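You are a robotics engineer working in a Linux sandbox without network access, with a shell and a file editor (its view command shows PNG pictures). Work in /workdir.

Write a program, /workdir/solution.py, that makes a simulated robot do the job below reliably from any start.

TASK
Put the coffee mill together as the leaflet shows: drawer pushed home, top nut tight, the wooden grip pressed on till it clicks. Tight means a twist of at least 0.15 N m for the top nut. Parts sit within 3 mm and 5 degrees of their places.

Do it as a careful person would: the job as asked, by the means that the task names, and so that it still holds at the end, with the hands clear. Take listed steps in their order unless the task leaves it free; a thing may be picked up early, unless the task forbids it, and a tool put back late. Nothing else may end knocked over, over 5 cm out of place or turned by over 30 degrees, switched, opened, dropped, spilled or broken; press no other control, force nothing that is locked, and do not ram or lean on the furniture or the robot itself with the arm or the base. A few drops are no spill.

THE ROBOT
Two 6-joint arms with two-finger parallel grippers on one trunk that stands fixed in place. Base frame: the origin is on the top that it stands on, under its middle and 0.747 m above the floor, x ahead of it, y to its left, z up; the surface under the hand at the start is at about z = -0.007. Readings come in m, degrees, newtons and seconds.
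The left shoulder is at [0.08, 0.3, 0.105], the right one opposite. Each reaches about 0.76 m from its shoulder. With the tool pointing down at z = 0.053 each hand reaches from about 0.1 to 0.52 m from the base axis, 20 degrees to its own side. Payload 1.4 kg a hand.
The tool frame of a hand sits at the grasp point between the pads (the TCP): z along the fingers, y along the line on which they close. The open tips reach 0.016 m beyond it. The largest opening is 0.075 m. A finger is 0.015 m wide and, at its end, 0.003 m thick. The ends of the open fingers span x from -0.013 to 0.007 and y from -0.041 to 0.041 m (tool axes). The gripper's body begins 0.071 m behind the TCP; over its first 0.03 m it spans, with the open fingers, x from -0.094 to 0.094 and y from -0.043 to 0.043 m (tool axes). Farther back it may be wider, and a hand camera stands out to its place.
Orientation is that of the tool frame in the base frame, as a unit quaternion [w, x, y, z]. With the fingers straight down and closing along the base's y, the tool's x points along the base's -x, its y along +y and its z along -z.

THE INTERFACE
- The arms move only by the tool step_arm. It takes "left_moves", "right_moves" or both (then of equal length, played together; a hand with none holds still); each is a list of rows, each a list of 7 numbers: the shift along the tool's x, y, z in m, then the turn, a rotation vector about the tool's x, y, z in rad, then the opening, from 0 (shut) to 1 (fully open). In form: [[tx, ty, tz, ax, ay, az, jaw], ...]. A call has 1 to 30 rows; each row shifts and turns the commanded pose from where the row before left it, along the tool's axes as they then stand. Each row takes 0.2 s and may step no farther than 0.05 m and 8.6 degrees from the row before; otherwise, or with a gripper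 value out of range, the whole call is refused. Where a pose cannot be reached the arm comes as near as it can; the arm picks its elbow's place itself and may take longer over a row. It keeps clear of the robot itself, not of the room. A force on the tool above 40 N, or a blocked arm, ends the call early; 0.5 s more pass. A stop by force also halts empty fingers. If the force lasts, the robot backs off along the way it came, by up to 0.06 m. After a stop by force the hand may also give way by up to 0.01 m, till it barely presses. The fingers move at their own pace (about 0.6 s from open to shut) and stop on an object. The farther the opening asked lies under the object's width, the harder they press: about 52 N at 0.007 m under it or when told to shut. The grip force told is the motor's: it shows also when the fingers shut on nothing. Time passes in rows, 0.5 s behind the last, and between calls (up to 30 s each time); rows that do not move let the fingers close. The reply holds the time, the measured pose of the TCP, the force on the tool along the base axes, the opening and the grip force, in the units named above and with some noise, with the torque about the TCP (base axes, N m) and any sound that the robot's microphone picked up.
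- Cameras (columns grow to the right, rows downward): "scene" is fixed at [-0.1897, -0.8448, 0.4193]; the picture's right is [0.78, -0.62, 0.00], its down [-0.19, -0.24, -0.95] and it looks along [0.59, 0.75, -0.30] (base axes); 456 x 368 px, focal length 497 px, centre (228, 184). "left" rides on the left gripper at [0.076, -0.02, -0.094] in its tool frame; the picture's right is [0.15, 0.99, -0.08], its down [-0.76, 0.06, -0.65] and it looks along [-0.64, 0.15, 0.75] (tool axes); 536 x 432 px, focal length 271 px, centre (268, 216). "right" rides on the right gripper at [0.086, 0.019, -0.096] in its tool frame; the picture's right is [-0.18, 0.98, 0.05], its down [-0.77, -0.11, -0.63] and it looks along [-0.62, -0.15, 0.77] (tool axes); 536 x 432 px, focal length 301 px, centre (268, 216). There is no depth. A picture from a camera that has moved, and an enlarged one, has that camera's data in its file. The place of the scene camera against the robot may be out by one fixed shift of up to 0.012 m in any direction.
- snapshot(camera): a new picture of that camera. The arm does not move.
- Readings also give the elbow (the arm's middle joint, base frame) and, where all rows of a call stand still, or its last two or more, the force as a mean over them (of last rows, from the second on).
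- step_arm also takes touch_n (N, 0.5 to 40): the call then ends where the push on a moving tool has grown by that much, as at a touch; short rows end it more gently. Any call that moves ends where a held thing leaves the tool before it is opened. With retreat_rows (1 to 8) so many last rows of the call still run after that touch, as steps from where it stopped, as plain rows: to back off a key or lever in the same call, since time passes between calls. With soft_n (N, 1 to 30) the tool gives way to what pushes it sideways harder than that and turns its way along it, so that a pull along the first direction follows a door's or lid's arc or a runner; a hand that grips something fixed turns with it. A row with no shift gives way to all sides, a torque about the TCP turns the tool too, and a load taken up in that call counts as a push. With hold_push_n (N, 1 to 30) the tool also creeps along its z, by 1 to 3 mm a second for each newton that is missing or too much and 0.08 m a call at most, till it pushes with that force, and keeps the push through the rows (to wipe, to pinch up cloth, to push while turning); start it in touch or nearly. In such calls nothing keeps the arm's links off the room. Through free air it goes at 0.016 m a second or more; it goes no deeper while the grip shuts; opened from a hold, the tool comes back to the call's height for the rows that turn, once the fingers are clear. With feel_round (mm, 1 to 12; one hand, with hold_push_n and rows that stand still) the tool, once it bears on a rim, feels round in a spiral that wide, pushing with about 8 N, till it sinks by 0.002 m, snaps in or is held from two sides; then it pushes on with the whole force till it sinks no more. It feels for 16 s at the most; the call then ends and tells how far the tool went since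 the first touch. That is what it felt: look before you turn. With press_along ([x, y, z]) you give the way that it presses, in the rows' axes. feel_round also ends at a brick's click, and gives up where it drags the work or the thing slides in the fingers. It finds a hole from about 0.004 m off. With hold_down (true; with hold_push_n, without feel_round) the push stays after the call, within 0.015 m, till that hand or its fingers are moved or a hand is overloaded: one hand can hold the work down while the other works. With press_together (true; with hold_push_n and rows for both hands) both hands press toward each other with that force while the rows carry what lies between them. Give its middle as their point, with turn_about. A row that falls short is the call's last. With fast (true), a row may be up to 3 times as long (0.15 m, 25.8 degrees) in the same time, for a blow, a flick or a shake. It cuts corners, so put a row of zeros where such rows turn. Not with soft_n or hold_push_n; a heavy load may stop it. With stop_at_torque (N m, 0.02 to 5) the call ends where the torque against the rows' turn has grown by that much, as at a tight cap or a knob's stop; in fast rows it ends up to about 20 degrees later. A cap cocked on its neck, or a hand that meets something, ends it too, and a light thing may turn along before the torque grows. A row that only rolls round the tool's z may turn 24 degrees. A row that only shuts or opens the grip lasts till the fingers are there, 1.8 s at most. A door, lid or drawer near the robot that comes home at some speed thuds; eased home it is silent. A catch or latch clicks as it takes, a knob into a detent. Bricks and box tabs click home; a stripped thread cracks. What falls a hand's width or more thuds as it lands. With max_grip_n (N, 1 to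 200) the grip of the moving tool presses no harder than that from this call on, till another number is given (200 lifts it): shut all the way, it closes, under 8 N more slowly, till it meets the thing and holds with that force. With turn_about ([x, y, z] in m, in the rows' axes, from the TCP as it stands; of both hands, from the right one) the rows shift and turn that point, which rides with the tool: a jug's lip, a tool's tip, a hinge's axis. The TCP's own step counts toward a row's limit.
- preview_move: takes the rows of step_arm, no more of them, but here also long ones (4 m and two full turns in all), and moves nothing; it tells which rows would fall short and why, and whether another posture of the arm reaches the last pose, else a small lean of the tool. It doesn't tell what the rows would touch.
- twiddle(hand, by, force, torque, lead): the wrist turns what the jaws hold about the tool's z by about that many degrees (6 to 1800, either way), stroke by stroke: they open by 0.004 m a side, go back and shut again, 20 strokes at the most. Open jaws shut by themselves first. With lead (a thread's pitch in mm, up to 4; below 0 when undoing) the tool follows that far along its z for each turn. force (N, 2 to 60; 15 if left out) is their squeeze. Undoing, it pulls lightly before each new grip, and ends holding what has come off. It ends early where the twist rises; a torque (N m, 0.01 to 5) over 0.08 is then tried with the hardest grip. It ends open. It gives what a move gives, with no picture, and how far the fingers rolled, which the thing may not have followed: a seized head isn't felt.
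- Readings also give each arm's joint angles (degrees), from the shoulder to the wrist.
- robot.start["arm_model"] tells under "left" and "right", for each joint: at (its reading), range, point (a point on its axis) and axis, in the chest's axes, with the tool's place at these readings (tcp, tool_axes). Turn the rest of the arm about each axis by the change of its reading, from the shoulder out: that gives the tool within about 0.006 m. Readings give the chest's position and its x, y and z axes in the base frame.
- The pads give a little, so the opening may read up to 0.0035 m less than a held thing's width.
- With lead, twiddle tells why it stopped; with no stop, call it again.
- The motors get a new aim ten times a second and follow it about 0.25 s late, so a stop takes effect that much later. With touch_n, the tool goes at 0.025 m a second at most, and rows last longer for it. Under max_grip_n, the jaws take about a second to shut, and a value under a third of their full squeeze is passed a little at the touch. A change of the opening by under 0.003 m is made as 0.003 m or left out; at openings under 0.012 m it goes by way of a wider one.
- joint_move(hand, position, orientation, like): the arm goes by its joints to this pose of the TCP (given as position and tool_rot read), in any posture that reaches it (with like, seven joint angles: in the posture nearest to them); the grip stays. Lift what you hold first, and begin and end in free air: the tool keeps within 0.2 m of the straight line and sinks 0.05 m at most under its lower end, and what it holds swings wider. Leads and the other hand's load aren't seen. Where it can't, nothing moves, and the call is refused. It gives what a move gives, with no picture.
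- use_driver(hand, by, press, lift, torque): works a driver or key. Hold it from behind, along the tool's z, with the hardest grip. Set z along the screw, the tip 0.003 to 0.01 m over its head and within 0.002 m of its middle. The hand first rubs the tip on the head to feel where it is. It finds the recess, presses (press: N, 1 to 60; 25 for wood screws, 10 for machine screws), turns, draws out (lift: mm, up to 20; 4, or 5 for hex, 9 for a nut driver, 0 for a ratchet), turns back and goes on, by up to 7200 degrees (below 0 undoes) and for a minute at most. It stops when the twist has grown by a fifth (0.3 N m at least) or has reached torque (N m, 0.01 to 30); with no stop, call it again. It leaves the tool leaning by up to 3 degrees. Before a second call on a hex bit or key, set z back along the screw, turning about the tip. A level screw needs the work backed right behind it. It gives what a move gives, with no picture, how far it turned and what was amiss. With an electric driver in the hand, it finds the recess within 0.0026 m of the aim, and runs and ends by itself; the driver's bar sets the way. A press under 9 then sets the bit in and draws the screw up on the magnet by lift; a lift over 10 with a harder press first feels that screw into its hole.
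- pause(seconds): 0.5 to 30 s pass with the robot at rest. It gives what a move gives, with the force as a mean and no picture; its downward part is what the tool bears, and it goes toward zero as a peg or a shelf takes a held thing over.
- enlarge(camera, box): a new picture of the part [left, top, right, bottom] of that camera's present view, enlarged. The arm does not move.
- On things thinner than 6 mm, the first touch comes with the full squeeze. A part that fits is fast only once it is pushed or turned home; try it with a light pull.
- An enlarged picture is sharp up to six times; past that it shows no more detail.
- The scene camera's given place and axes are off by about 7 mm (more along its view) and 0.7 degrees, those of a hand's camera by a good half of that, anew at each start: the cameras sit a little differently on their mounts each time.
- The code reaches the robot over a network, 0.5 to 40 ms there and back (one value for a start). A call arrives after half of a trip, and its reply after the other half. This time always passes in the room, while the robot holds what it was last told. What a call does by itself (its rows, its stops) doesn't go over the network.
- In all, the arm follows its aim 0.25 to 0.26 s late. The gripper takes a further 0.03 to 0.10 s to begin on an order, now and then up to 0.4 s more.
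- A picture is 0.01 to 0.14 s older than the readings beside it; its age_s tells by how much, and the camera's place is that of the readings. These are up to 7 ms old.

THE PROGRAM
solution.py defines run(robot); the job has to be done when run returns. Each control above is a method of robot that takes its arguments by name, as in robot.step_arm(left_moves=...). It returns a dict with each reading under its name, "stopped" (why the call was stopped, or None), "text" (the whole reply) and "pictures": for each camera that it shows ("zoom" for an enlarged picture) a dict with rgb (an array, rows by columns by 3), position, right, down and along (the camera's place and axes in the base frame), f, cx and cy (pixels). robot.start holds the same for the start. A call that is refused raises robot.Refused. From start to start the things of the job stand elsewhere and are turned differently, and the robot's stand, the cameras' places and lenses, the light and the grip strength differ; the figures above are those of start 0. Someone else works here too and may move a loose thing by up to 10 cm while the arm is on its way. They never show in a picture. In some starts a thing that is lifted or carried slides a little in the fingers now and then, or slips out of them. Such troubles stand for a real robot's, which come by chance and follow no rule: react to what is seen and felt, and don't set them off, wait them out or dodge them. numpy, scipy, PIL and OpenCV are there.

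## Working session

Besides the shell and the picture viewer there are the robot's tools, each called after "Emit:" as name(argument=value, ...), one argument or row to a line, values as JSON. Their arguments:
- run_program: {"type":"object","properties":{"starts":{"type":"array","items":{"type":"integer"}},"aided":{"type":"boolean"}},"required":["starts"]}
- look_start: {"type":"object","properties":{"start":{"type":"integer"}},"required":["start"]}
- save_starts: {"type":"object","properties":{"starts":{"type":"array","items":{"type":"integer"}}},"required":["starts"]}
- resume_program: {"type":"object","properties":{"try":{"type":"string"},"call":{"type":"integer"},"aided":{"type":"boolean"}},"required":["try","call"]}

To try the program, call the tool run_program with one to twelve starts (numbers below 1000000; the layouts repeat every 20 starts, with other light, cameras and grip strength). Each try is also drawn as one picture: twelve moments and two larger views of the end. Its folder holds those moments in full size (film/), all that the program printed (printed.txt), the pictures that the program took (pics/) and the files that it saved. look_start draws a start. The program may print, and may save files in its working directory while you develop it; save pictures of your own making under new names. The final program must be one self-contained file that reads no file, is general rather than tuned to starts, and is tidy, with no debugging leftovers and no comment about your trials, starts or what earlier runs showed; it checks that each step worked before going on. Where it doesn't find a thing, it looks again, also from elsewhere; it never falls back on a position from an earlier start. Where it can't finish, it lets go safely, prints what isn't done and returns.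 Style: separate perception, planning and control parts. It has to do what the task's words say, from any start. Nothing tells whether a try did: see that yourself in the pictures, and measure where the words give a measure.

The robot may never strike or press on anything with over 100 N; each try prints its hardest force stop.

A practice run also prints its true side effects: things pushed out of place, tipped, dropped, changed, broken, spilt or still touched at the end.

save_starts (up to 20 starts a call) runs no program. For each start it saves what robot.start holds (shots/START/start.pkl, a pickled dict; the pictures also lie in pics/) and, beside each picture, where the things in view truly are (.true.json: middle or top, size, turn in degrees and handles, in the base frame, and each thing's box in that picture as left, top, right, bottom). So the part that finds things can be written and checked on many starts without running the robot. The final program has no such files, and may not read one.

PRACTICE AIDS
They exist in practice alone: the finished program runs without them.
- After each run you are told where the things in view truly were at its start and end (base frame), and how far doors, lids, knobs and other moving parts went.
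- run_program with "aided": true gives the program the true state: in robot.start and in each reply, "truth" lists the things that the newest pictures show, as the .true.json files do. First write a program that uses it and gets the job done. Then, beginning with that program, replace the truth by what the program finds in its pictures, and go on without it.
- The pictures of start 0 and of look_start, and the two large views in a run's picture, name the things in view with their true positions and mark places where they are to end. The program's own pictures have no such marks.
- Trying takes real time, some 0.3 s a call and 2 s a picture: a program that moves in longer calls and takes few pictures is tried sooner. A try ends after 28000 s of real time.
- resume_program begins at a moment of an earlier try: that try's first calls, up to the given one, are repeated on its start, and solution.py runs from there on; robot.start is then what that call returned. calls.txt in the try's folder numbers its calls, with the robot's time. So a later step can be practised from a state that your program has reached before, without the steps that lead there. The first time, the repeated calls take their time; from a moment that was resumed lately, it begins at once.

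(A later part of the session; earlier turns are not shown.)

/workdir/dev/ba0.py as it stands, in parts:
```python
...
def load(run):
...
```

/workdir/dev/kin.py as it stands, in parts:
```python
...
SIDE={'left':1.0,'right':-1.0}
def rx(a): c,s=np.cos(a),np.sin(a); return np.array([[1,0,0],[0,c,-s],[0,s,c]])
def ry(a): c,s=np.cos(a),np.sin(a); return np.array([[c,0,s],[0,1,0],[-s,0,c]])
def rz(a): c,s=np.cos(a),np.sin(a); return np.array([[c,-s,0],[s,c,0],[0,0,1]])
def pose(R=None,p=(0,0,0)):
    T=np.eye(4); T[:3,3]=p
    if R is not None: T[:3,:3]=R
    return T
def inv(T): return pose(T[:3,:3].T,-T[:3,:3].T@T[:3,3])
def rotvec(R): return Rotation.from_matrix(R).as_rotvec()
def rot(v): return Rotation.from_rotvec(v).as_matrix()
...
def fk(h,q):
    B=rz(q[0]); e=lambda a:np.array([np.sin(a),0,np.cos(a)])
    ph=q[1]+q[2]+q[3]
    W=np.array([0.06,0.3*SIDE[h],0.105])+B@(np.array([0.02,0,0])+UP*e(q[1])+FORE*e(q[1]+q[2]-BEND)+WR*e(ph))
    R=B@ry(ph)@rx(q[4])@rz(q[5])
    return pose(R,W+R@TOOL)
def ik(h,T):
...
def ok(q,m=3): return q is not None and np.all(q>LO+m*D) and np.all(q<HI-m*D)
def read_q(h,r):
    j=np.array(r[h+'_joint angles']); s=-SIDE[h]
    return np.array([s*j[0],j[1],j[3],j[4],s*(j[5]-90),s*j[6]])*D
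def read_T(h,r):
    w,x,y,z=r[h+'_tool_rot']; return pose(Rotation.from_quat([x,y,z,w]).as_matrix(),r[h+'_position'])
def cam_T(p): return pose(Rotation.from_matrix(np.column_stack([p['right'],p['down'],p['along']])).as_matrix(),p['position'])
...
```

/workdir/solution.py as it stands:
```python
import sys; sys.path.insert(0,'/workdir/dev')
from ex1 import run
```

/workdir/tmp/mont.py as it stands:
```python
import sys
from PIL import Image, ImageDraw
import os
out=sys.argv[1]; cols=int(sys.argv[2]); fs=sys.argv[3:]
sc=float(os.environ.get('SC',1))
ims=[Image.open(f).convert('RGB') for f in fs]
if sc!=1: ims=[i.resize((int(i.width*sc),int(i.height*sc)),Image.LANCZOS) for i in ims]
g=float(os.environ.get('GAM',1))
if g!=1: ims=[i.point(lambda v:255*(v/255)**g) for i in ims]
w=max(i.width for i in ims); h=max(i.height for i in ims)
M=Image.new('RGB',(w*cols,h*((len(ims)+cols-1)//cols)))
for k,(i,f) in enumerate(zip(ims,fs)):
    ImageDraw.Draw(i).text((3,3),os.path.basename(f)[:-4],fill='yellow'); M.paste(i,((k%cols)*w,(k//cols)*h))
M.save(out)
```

```bash
cd /workdir
cat > dev/ex2.py <<'E'
import pickle,sys
from kin import *
def run(robot):
    log=[('start',{},robot.start)]
    def call(n,tag=None,**k):
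        r=getattr(robot,n)(**k); r['tag']=tag; log.append((n,k,r)); return r
    st=robot.start
    OFF={'left':np.array([0.35,0.0,-0.56,3.2,-1.89,-1.1])*D,'right':np.array([0.8,-0.4,-0.18,-0.9,-0.59,-0.2])*D}
    cmd={h:read_T(h,st) for h in SIDE}
    X={h:inv(read_T(h,st))@cam_T(st['pictures'][h]) for h in SIDE}
    X['left']=X['left']@pose(rot(np.array([-.5,.29,.13])*D),[.0008,-.001,.0046]); X['right']=X['right']@pose(rot(np.array([0,.56,0])*D),[.0067,.0012,-.0014])
    def goq(h,q,jaw=1):
        q=q-OFF[h]
        q0=ik(h,cmd[h]); n=1
        while True:
            s=np.linspace(0,1,n+1); s=s*s*(3-2*s)
            Ts=[fk(h,q0+(q-q0)*u) for u in s]; rows=[]
            for A,B in zip(Ts,Ts[1:]):
                d=inv(A)@B; rows.append([*d[:3,3],*rotvec(d[:3,:3]),jaw])
            a=np.array(rows)
            if np.linalg.norm(a[:,:3],axis=1).max()<0.045 and np.linalg.norm(a[:,3:6],axis=1).max()<8*D: break
            n+=1
        rows+= [[0,0,0,0,0,0,jaw]]*3
        for i in range(0,len(rows),30): r=call('step_arm',**{h+'_moves':[[float(x) for x in w] for w in rows[i:i+30]]})
        if r['stopped'] or 'reach' in r['text']: print(h,r['stopped'],[l for l in r['text'].split('\n') if 'reach' in l]); cmd[h]=read_T(h,r)
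        else: cmd[h]=Ts[-1]
        return r
    def zoom(h,r,c,rad,tag):
        C=fk(h,read_q(h,r)+OFF[h])@X[h]; m=(inv(C)@[*c,1])[:3]; f=st['pictures'][h]['f']; u=m[:2]/m[2]*f+[268,216]; e=max(36,rad/m[2]*f)
        call('enlarge',tag,camera=h,box=[int(max(0,u[0]-1.24*e)),int(max(0,u[1]-e)),int(min(536,u[0]+1.24*e)),int(min(432,u[1]+e))])
    TR={t['name']:t for t in st['truth']}
    rng=np.random.default_rng(1)
    park=lambda h:np.array([SIDE[h]*20,-15,85,75,0,0])*D
    for h in SIDE: goq(h,park(h))
    pts=np.array([[0,.04,0.01,1],[0,-.04,.01,1],[.08,0,-.095,1],[-.04,.07,-.07,1],[-.04,-.07,-.07,1],[-.09,0,-.08,1],[0,0,-.08,1],[-.02,.06,-.03,1],[-.02,-.06,-.03,1]]).T
    def free(h,q):
        p=(fk(h,q)@pts)[:3].T
        if p[:,2].min()<0.045 or (p[:,0]-0.3*p[:,2]).max()>0.47 or np.hypot(p[:,0],p[:,1]).min()<0.12 or np.hypot(p[:,0]-.06,abs(p[:,1])-.3).min()<0.11: return False
        for t in TR.values():
            if np.any((np.hypot(*(p[:,:2]-t['centre'][:2]).T)<max(t['size'][:2])*.7+0.04)&(p[:,2]<t['foot_top_z'][1]+0.035)): return False
        return True
    def line(h,a,b): return all(free(h,a+(b-a)*u) for u in np.linspace(0,1,25))
    for name in ['mill drawer','copper hopper','hopper lid','mill body','burr shaft','ring burr','thrust collar','crank','top nut','crank grip']:
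        t=TR[name]; c=np.array(t['centre']); h='left' if c[1]>0 else 'right'; rad=max(t['size'])*0.6+0.004
        for lo,hi in [(80,90),(45,60),(15,36)]:
            best=None
            for it in range(4000):
                el=rng.uniform(lo,hi)*D; az=rng.uniform(0,7); dist=rng.uniform(max(0.14,rad*3.2),0.36)
                d=-np.array([np.cos(el)*np.cos(az),np.cos(el)*np.sin(az),np.sin(el)]); x=np.cross(d,rng.normal(size=3)); x/=np.linalg.norm(x)
                C=pose(np.column_stack([x,np.cross(d,x),d])@rx(-rng.uniform(12,20)*D),c-d*dist); q=ik(h,C@inv(X[h]))
                if ok(q,6) and (best is None or dist<best[0]) and free(h,q) and line(h,park(h),q): best=(dist,q)
            if best is None: print('none',name,lo); continue
            r=goq(h,best[1]); call('snapshot',name,camera=h); zoom(h,r,c,rad,name)
            if name=='burr shaft': zoom(h,r,c+[0,0,0.055],0.02,'tip'); zoom(h,r,c-[0,0,0.04],0.035,'cone')
            if name=='mill body': zoom(h,r,c+[0,0,0.04],0.034,'seat')
            goq(h,park(h))
    # gripper views
    h='right'; q=ik(h,pose(rz(60*D)@ry(125*D),[0.27,0.0,0.23])); r=goq(h,q)
    for a6,jaw in [(-30,1),(-30,0),(60,0),(60,1),(-110,1)]:
        ql=np.array([-25,-5,80,70,0,a6])*D
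        T=fk('left',ql); print(T[:3,3])
        break
    pickle.dump(log,open('log.pkl','wb'))
E
sed -i 's/ex1/ex2/' solution.py
```

```text
(no output)
```

Emit:
run_program(
  starts=[6],
  aided=true,
)

```text
start 6: the program ran to its end; ended at 309 s after 138 calls; force stops 0; side effects: none; picture: runs/006_start6/film.png
truly, at the start (base frame, m): mill body middle [0.405, -0.061, 0.05], turned 104.0 degrees; mill drawer middle [0.291, 0.072, 0.016], turned 104.0 degrees; burr shaft middle [0.437, -0.176, 0.074], turned -90.0 degrees; ring burr middle [0.29, -0.121, 0.009], turned 105.0 degrees; copper hopper middle [0.425, 0.227, 0.029], turned 52.0 degrees; hopper lid middle [0.427, 0.08, 0.01], turned -22.0 degrees; thrust collar middle [0.228, -0.128, 0.004], turned -95.0 degrees; crank middle [0.354, -0.302, 0.013], turned -141.0 degrees; top nut middle [0.199, -0.227, 0.008], turned 174.0 degrees; crank grip middle [0.128, -0.162, 0.011], turned -174.0 degrees; tube cap middle [0.397, 0.321, 0.007], turned -55.0 degrees; tube cap middle [0.301, 0.371, 0.007], turned -130.0 degrees; burr holder middle [0.437, -0.176, 0.011], turned -82.0 degrees; tube cap middle [0.394, 0.44, 0.007], turned -88.0 degrees; tube cap middle [0.329, 0.438, 0.007], turned -88.0 degrees; tube cap middle [0.469, 0.464, 0.007], turned -58.0 degrees
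truly, at the end (base frame, m): mill body middle [0.405, -0.061, 0.05], turned 104.0 degrees; mill drawer middle [0.291, 0.072, 0.016], turned 104.0 degrees; burr shaft middle [0.437, -0.176, 0.074], turned -90.0 degrees; ring burr middle [0.29, -0.121, 0.009], turned 105.0 degrees; copper hopper middle [0.425, 0.227, 0.029], turned 52.0 degrees; hopper lid middle [0.427, 0.08, 0.01], turned -22.0 degrees; crank middle [0.354, -0.302, 0.013], turned -141.0 degrees; crank grip middle [0.128, -0.162, 0.011], turned -174.0 degrees; tube cap middle [0.301, 0.371, 0.007], turned -130.0 degrees; tube cap middle [0.329, 0.438, 0.007], turned -88.0 degrees; tube cap middle [0.394, 0.44, 0.007], turned -88.0 degrees; tube cap middle [0.397, 0.321, 0.007], turned -55.0 degrees; tube cap middle [0.255, 0.461, 0.007], turned -105.0 degrees; tube cap middle [0.217, 0.402, 0.007], turned -45.0 degrees; tube cap middle [0.469, 0.464, 0.007], turned -58.0 degrees; burr holder middle [0.437, -0.176, 0.011], turned -82.0 degrees
[0.34500782 0.14282436 0.27066318]
```

```bash
cd /workdir; ls runs/006_start6/pics/*zoom.png | wc -l; GAM=0.75 SC=0.8 python3 tmp/mont.py tmp/m.png 5 $(ls runs/006_start6/pics/*zoom.png | head -20);  GAM=0.75 SC=0.8 python3 tmp/mont.py tmp/m2.png 5 $(ls runs/006_start6/pics/*zoom.png | tail -n +21)
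```

```text
39
```

View /workdir/tmp/m.png

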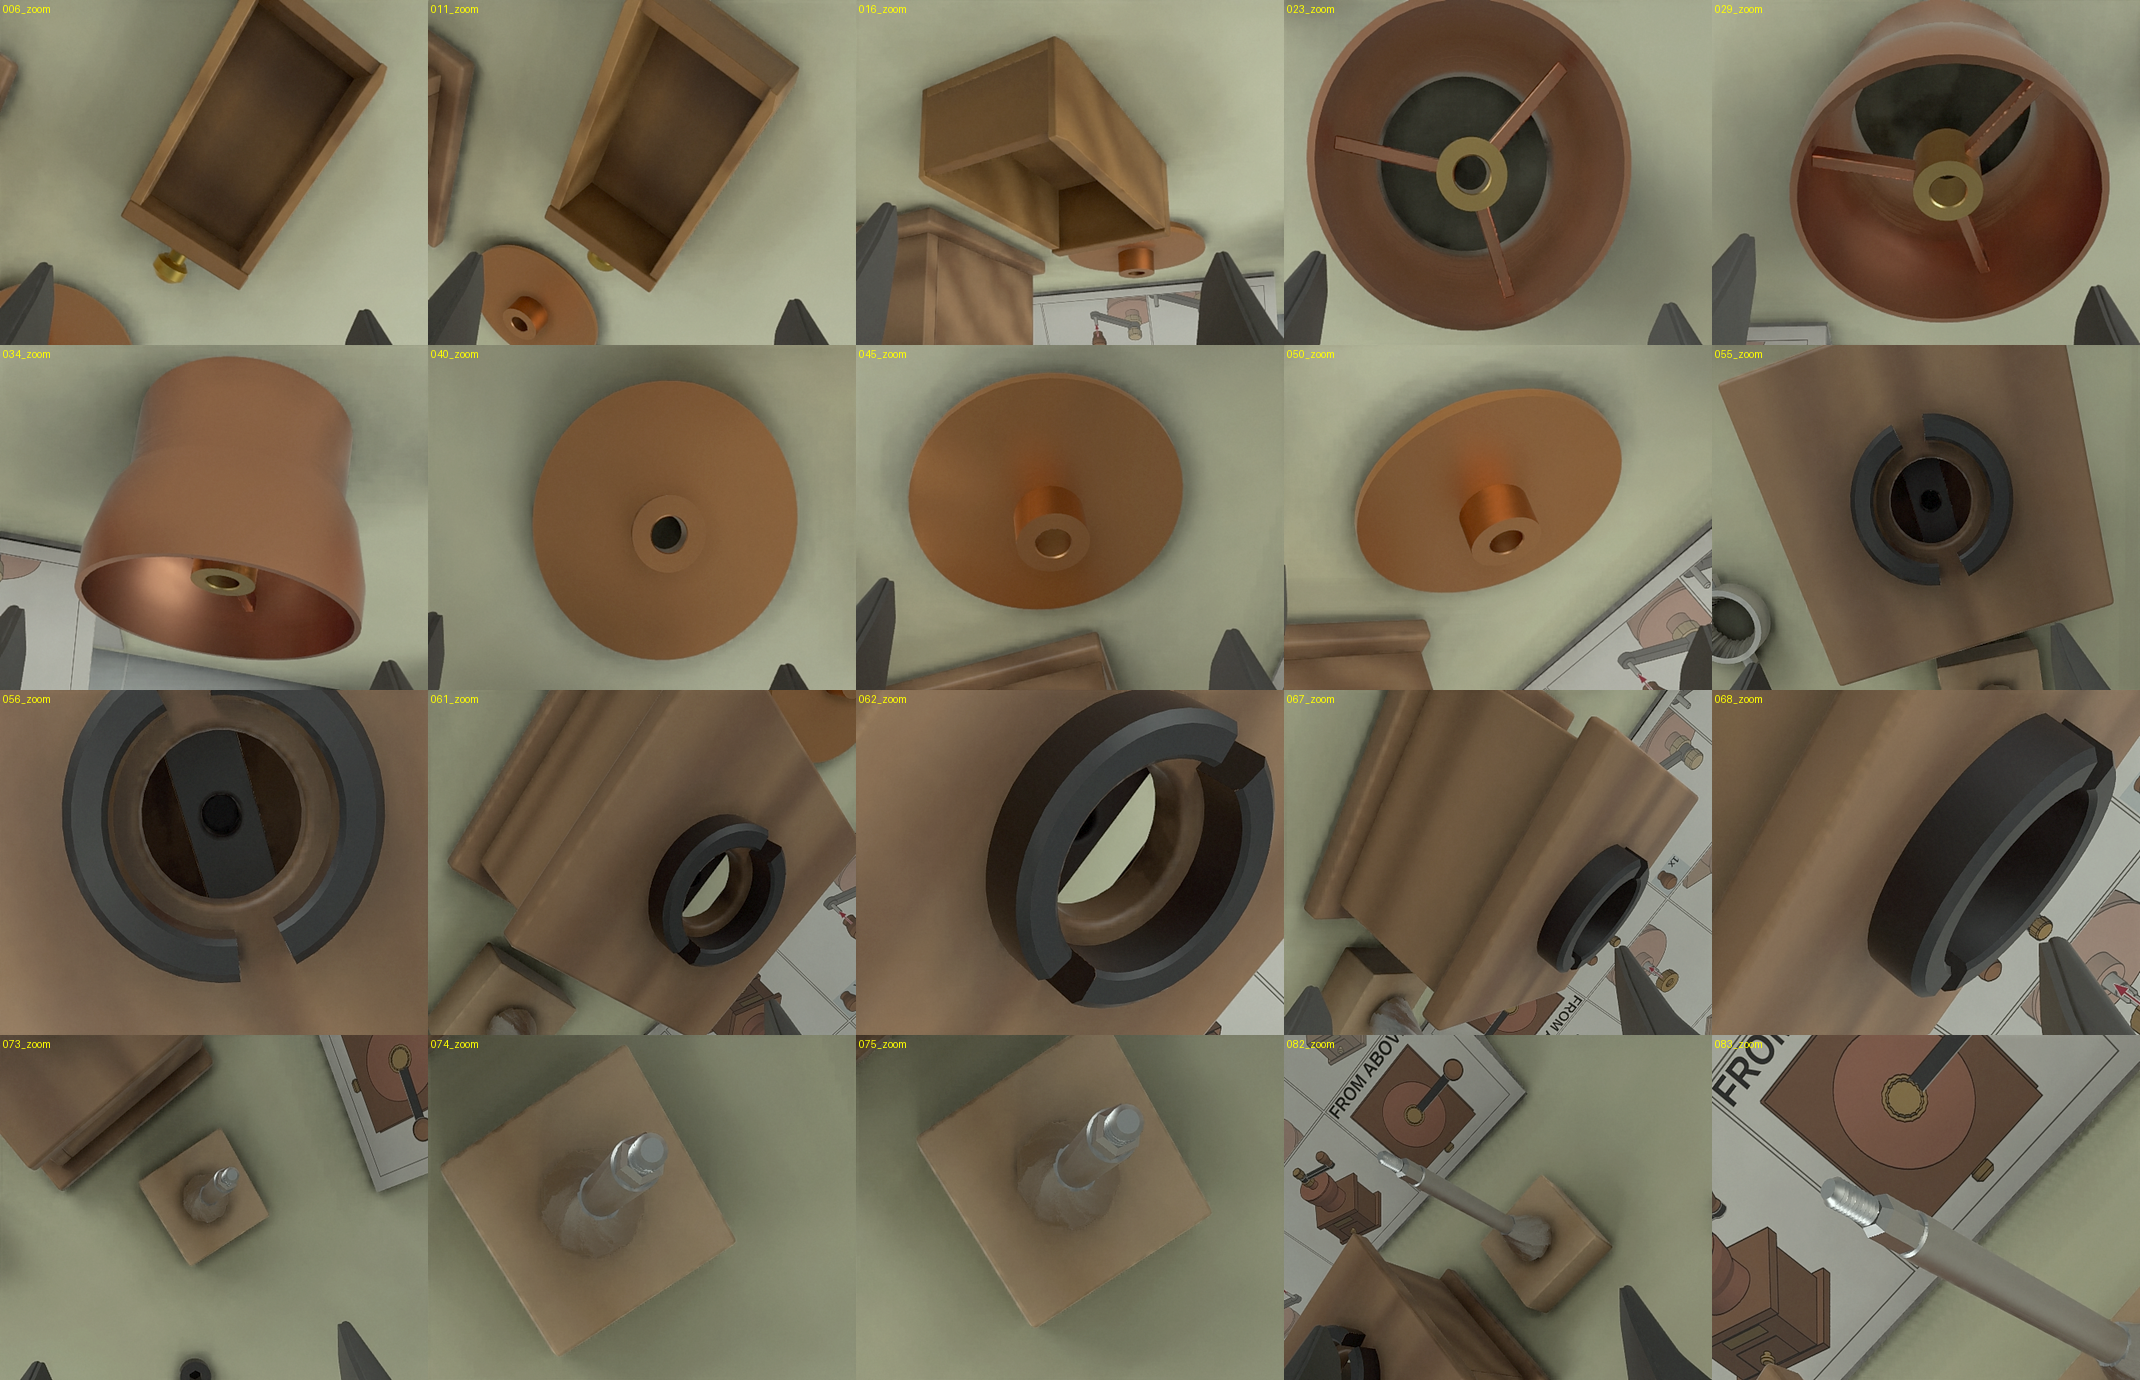

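View /workdir/tmp/m2.png

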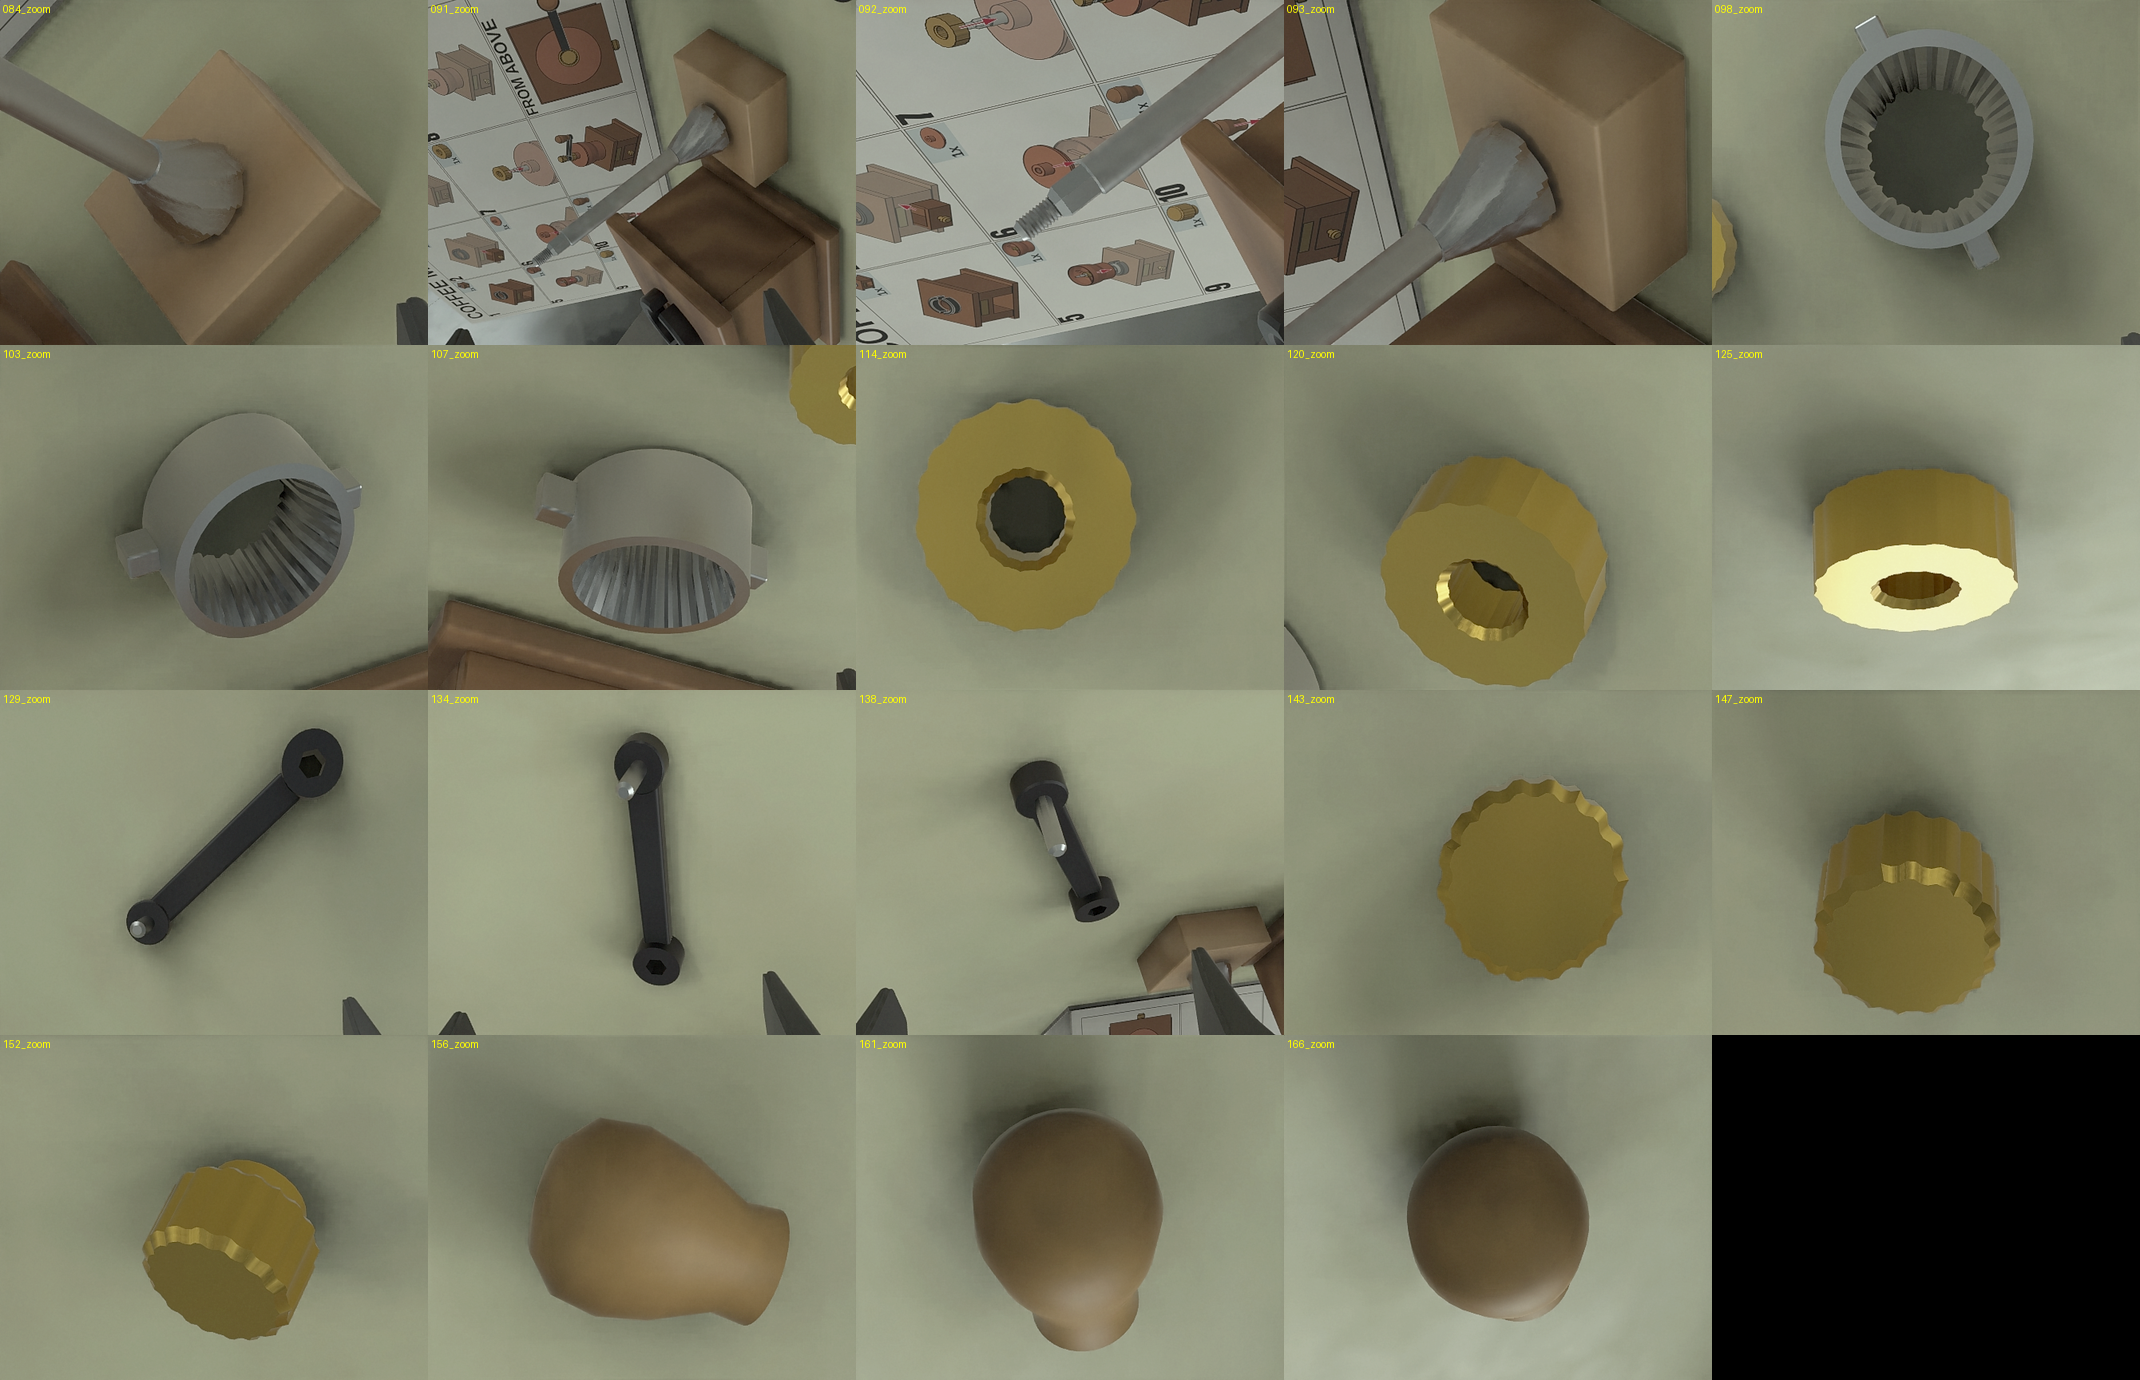

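Emit:
save_starts(
  starts=[22,26,42,33],
)

```text
shots/22: start.pkl, pics/000_scene.true.json, pics/000_right.true.json, pics/000_left.true.json
shots/26: start.pkl, pics/000_scene.true.json, pics/000_right.true.json, pics/000_left.true.json
shots/42: start.pkl, pics/000_scene.true.json, pics/000_right.true.json, pics/000_left.true.json
shots/33: start.pkl, pics/000_scene.true.json, pics/000_right.true.json, pics/000_left.true.json
```

```bash
cd /workdir; cat > tmp/a.py <<'E'
import pickle,json,numpy as np
for s in list(range(20))+[22,26,42,33]:
    T={}
    for c in ['scene','left','right']:
        for t in json.load(open(f'shots/{s}/pics/000_{c}.true.json'))['things']:
            T[t['name'],tuple(t['centre'])]=t
    for (n,_),t in T.items():
        if n in('leaflet',) or (n in('dose stand','scrap tray') and s<9) or (s in(2,22,42,6,26) and n in('mill body','top nut')): print(s,n,t['centre'],t['size'],t['yaw'],t['tilt'],t['foot_top_z'])
    if s in(2,22,42,6,26,13,33): print(s,pickle.load(open(f'shots/{s}/start.pkl','rb'))['pictures']['scene']['position'])
import sys; sys.path.insert(0,'dev')
from kin import *
np.set_printoptions(precision=3,suppress=True)
for h in SIDE:
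    A=[]
    for s in range(20):
        st=pickle.load(open(f'shots/{s}/start.pkl','rb')); X=inv(read_T(h,st))@cam_T(st['pictures'][h]); A.append(np.r_[X[:3,3],X[:3,2]])
    print(h,np.min(A,0),np.max(A,0))
E
python3 tmp/a.py
cat > dev/ex3.py <<'E'
import pickle,sys
from kin import *
def run(robot):
    log=[('start',{},robot.start)]
    def call(n,tag=None,**k):
        r=getattr(robot,n)(**k); r['tag']=tag; log.append((n,k,r)); return r
    st=robot.start
    cmd={h:read_T(h,st) for h in SIDE}
    def goq(h,q,jaw=1):
        q0=ik(h,cmd[h]); n=1
        while True:
            s=np.linspace(0,1,n+1); s=s*s*(3-2*s)
            Ts=[fk(h,q0+(q-q0)*u) for u in s]; rows=[]
            for A,B in zip(Ts,Ts[1:]):
                d=inv(A)@B; rows.append([*d[:3,3],*rotvec(d[:3,:3]),jaw])
            a=np.array(rows)
            if np.linalg.norm(a[:,:3],axis=1).max()<0.045 and np.linalg.norm(a[:,3:6],axis=1).max()<8*D: break
            n+=1
        rows+= [[0,0,0,0,0,0,jaw]]*3
        for i in range(0,len(rows),30): r=call('step_arm',**{h+'_moves':[[float(x) for x in w] for w in rows[i:i+30]]})
        if r['stopped'] or 'reach' in r['text']: print(h,r['stopped'],[l for l in r['text'].split('\n') if 'reach' in l]); cmd[h]=read_T(h,r)
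        else: cmd[h]=Ts[-1]
        return r
    S=st['pictures']['scene']; C=cam_T(S)
    def zoom(c,rad,tag):
        m=(inv(C)@[*c,1])[:3]; f=S['f']; u=m[:2]/m[2]*f+[228,184]; e=max(31,rad/m[2]*f)
        call('enlarge',tag,camera='scene',box=[int(max(0,u[0]-1.24*e)),int(max(0,u[1]-e)),int(min(456,u[0]+1.24*e)),int(min(368,u[1]+e))])
    h='left'
    goq('right',np.array([-20,-15,85,75,0,0])*D)
    for t in st['truth']:
        if t['name'] in('mill body','copper hopper','burr shaft','mill drawer'): zoom(t['centre'],max(t['size'])*.6,t['name'])
    for yaw,jaw in [(-105,1),(-70,1),(-70,0),(-25,0),(20,0),(20,1),(65,1),(110,1),(110,0)]:
        R=rz(yaw*D)@ry(np.pi); p=np.array([0.33,0.36,0.15])+R@[.044,0,0]
        q=ik(h,pose(R,p)); q[5]=np.clip(q[5],-115*D,115*D)
        r=goq(h,q,jaw); T=read_T(h,r)
        zoom((T@[-0.02,0,-0.09,1])[:3],0.125,'all'); zoom((T@[-0.02,0,-0.03,1])[:3],0.055,'fing'); call('snapshot',camera=h)
    pickle.dump(log,open('log.pkl','wb'))
E
sed -i 's/ex2/ex3/' solution.py
```

```text
2 mill body [0.383, -0.052, 0.042] [0.122, 0.12, 0.1] -95.0 0 [-0.008, 0.092]
2 top nut [0.293, -0.246, 0.001] [0.023, 0.023, 0.018] -157.0 0 [-0.008, 0.01]
2 [0.1296 0.1693 1.0649]
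5 scrap tray [0.388, -0.529, 0.008] [0.172, 0.12, 0.033] -72.0 0 [-0.009, 0.024]
6 mill body [0.405, -0.061, 0.05] [0.126, 0.124, 0.103] 104.0 0 [-0.001, 0.102]
6 top nut [0.199, -0.227, 0.008] [0.024, 0.024, 0.018] 174.0 0 [-0.001, 0.017]
6 [ 0.0114 -0.0477  0.9794]
8 leaflet [0.567, -0.243, 0.139] [0.448, 0.206, 0.283] -89.0 0 [-0.003, 0.28]
8 leaflet [0.554, 0.388, 0.139] [0.448, 0.206, 0.283] -87.0 0 [-0.003, 0.28]
8 dose stand [0.302, 0.41, 0.018] [0.317, 0.133, 0.043] -75.0 0 [-0.003, 0.04]
13 [0.0663 0.7489 0.3369]
16 leaflet [0.575, 0.068, 0.119] [0.392, 0.18, 0.248] -86.0 0 [-0.005, 0.243]
22 mill body [0.383, -0.052, 0.042] [0.122, 0.12, 0.1] -95.0 0 [-0.008, 0.092]
22 top nut [0.293, -0.246, 0.001] [0.023, 0.023, 0.018] -157.0 0 [-0.008, 0.01]
22 [0.0217 0.1456 1.0411]
26 mill body [0.405, -0.061, 0.05] [0.126, 0.124, 0.103] 104.0 0 [-0.001, 0.102]
26 top nut [0.199, -0.227, 0.008] [0.024, 0.024, 0.018] 174.0 0 [-0.001, 0.017]
26 [-0.0675 -0.0329  0.9504]
42 mill body [0.383, -0.052, 0.042] [0.122, 0.12, 0.1] -95.0 0 [-0.008, 0.092]
42 top nut [0.293, -0.246, 0.001] [0.023, 0.023, 0.018] -157.0 0 [-0.008, 0.01]
42 [-0.64   -0.7786  0.4901]
33 [-0.4496 -1.8746  0.8267]
left [ 0.074 -0.022 -0.097 -0.692  0.064  0.714] [ 0.085 -0.011 -0.092 -0.596  0.193  0.8  ]
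right [ 0.075  0.01  -0.098 -0.7   -0.2    0.707] [ 0.086  0.021 -0.093 -0.583 -0.072  0.802]
```

Emit:
run_program(
  starts=[13],
  aided=true,
)

```text
start 13: the program ran to its end; ended at 28 s after 41 calls; force stops 0; side effects: none; picture: runs/008_start13/film.png
truly, at the start (base frame, m): mill body middle [0.425, -0.062, 0.042], turned 22.0 degrees; mill drawer middle [0.187, 0.066, 0.008], turned -143.0 degrees; burr shaft middle [0.396, -0.202, 0.066], turned 97.0 degrees; ring burr middle [0.26, -0.251, 0.001], turned 138.0 degrees; copper hopper middle [0.386, 0.25, 0.021], turned -112.0 degrees; hopper lid middle [0.423, 0.128, 0.002], turned -89.0 degrees; thrust collar middle [0.468, -0.23, -0.004], turned -72.0 degrees; crank middle [0.509, -0.321, 0.005], turned -75.0 degrees; top nut middle [0.331, -0.14, 0.0], turned 98.0 degrees; crank grip middle [0.373, -0.287, 0.003], turned -26.0 degrees; tube cap middle [0.431, 0.322, -0.001], turned -46.0 degrees; tube cap middle [0.368, 0.334, -0.001], turned -55.0 degrees; burr holder middle [0.396, -0.202, 0.003], turned -93.0 degrees; tube cap middle [0.501, 0.369, -0.001], turned -82.0 degrees; tube cap middle [0.267, 0.305, -0.001], turned -135.0 degrees; tube cap middle [0.443, 0.438, -0.001], turned -81.0 degrees
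truly, at the end (base frame, m): mill body middle [0.425, -0.062, 0.042], turned 22.0 degrees; mill drawer middle [0.187, 0.066, 0.008], turned -143.0 degrees; burr shaft middle [0.396, -0.202, 0.066], turned 97.0 degrees; ring burr middle [0.26, -0.251, 0.001], turned 138.0 degrees; copper hopper middle [0.386, 0.25, 0.021], turned -112.0 degrees; hopper lid middle [0.423, 0.128, 0.002], turned -89.0 degrees; crank middle [0.509, -0.321, 0.005], turned -75.0 degrees; top nut middle [0.331, -0.14, 0.0], turned 98.0 degrees; crank grip middle [0.373, -0.287, 0.003], turned -26.0 degrees; tube cap middle [0.368, 0.334, -0.001], turned -55.0 degrees; tube cap middle [0.431, 0.322, -0.001], turned -46.0 degrees; tube cap middle [0.267, 0.305, -0.001], turned -135.0 degrees; tube cap middle [0.341, 0.444, -0.001], turned -75.0 degrees; tube cap middle [0.226, 0.403, -0.001], turned -53.0 degrees; tube cap middle [0.443, 0.438, -0.001], turned -81.0 degrees; tube cap middle [0.501, 0.369, -0.001], turned -82.0 degrees
```

```bash
cd /workdir; d=$(ls -d runs/* | tail -1); GAM=0.6 SC=0.9 python3 tmp/mont.py tmp/m.png 5 $(ls $d/pics/*zoom.png | sed -n '1p;4,22p')
```

```text
(no output)
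```

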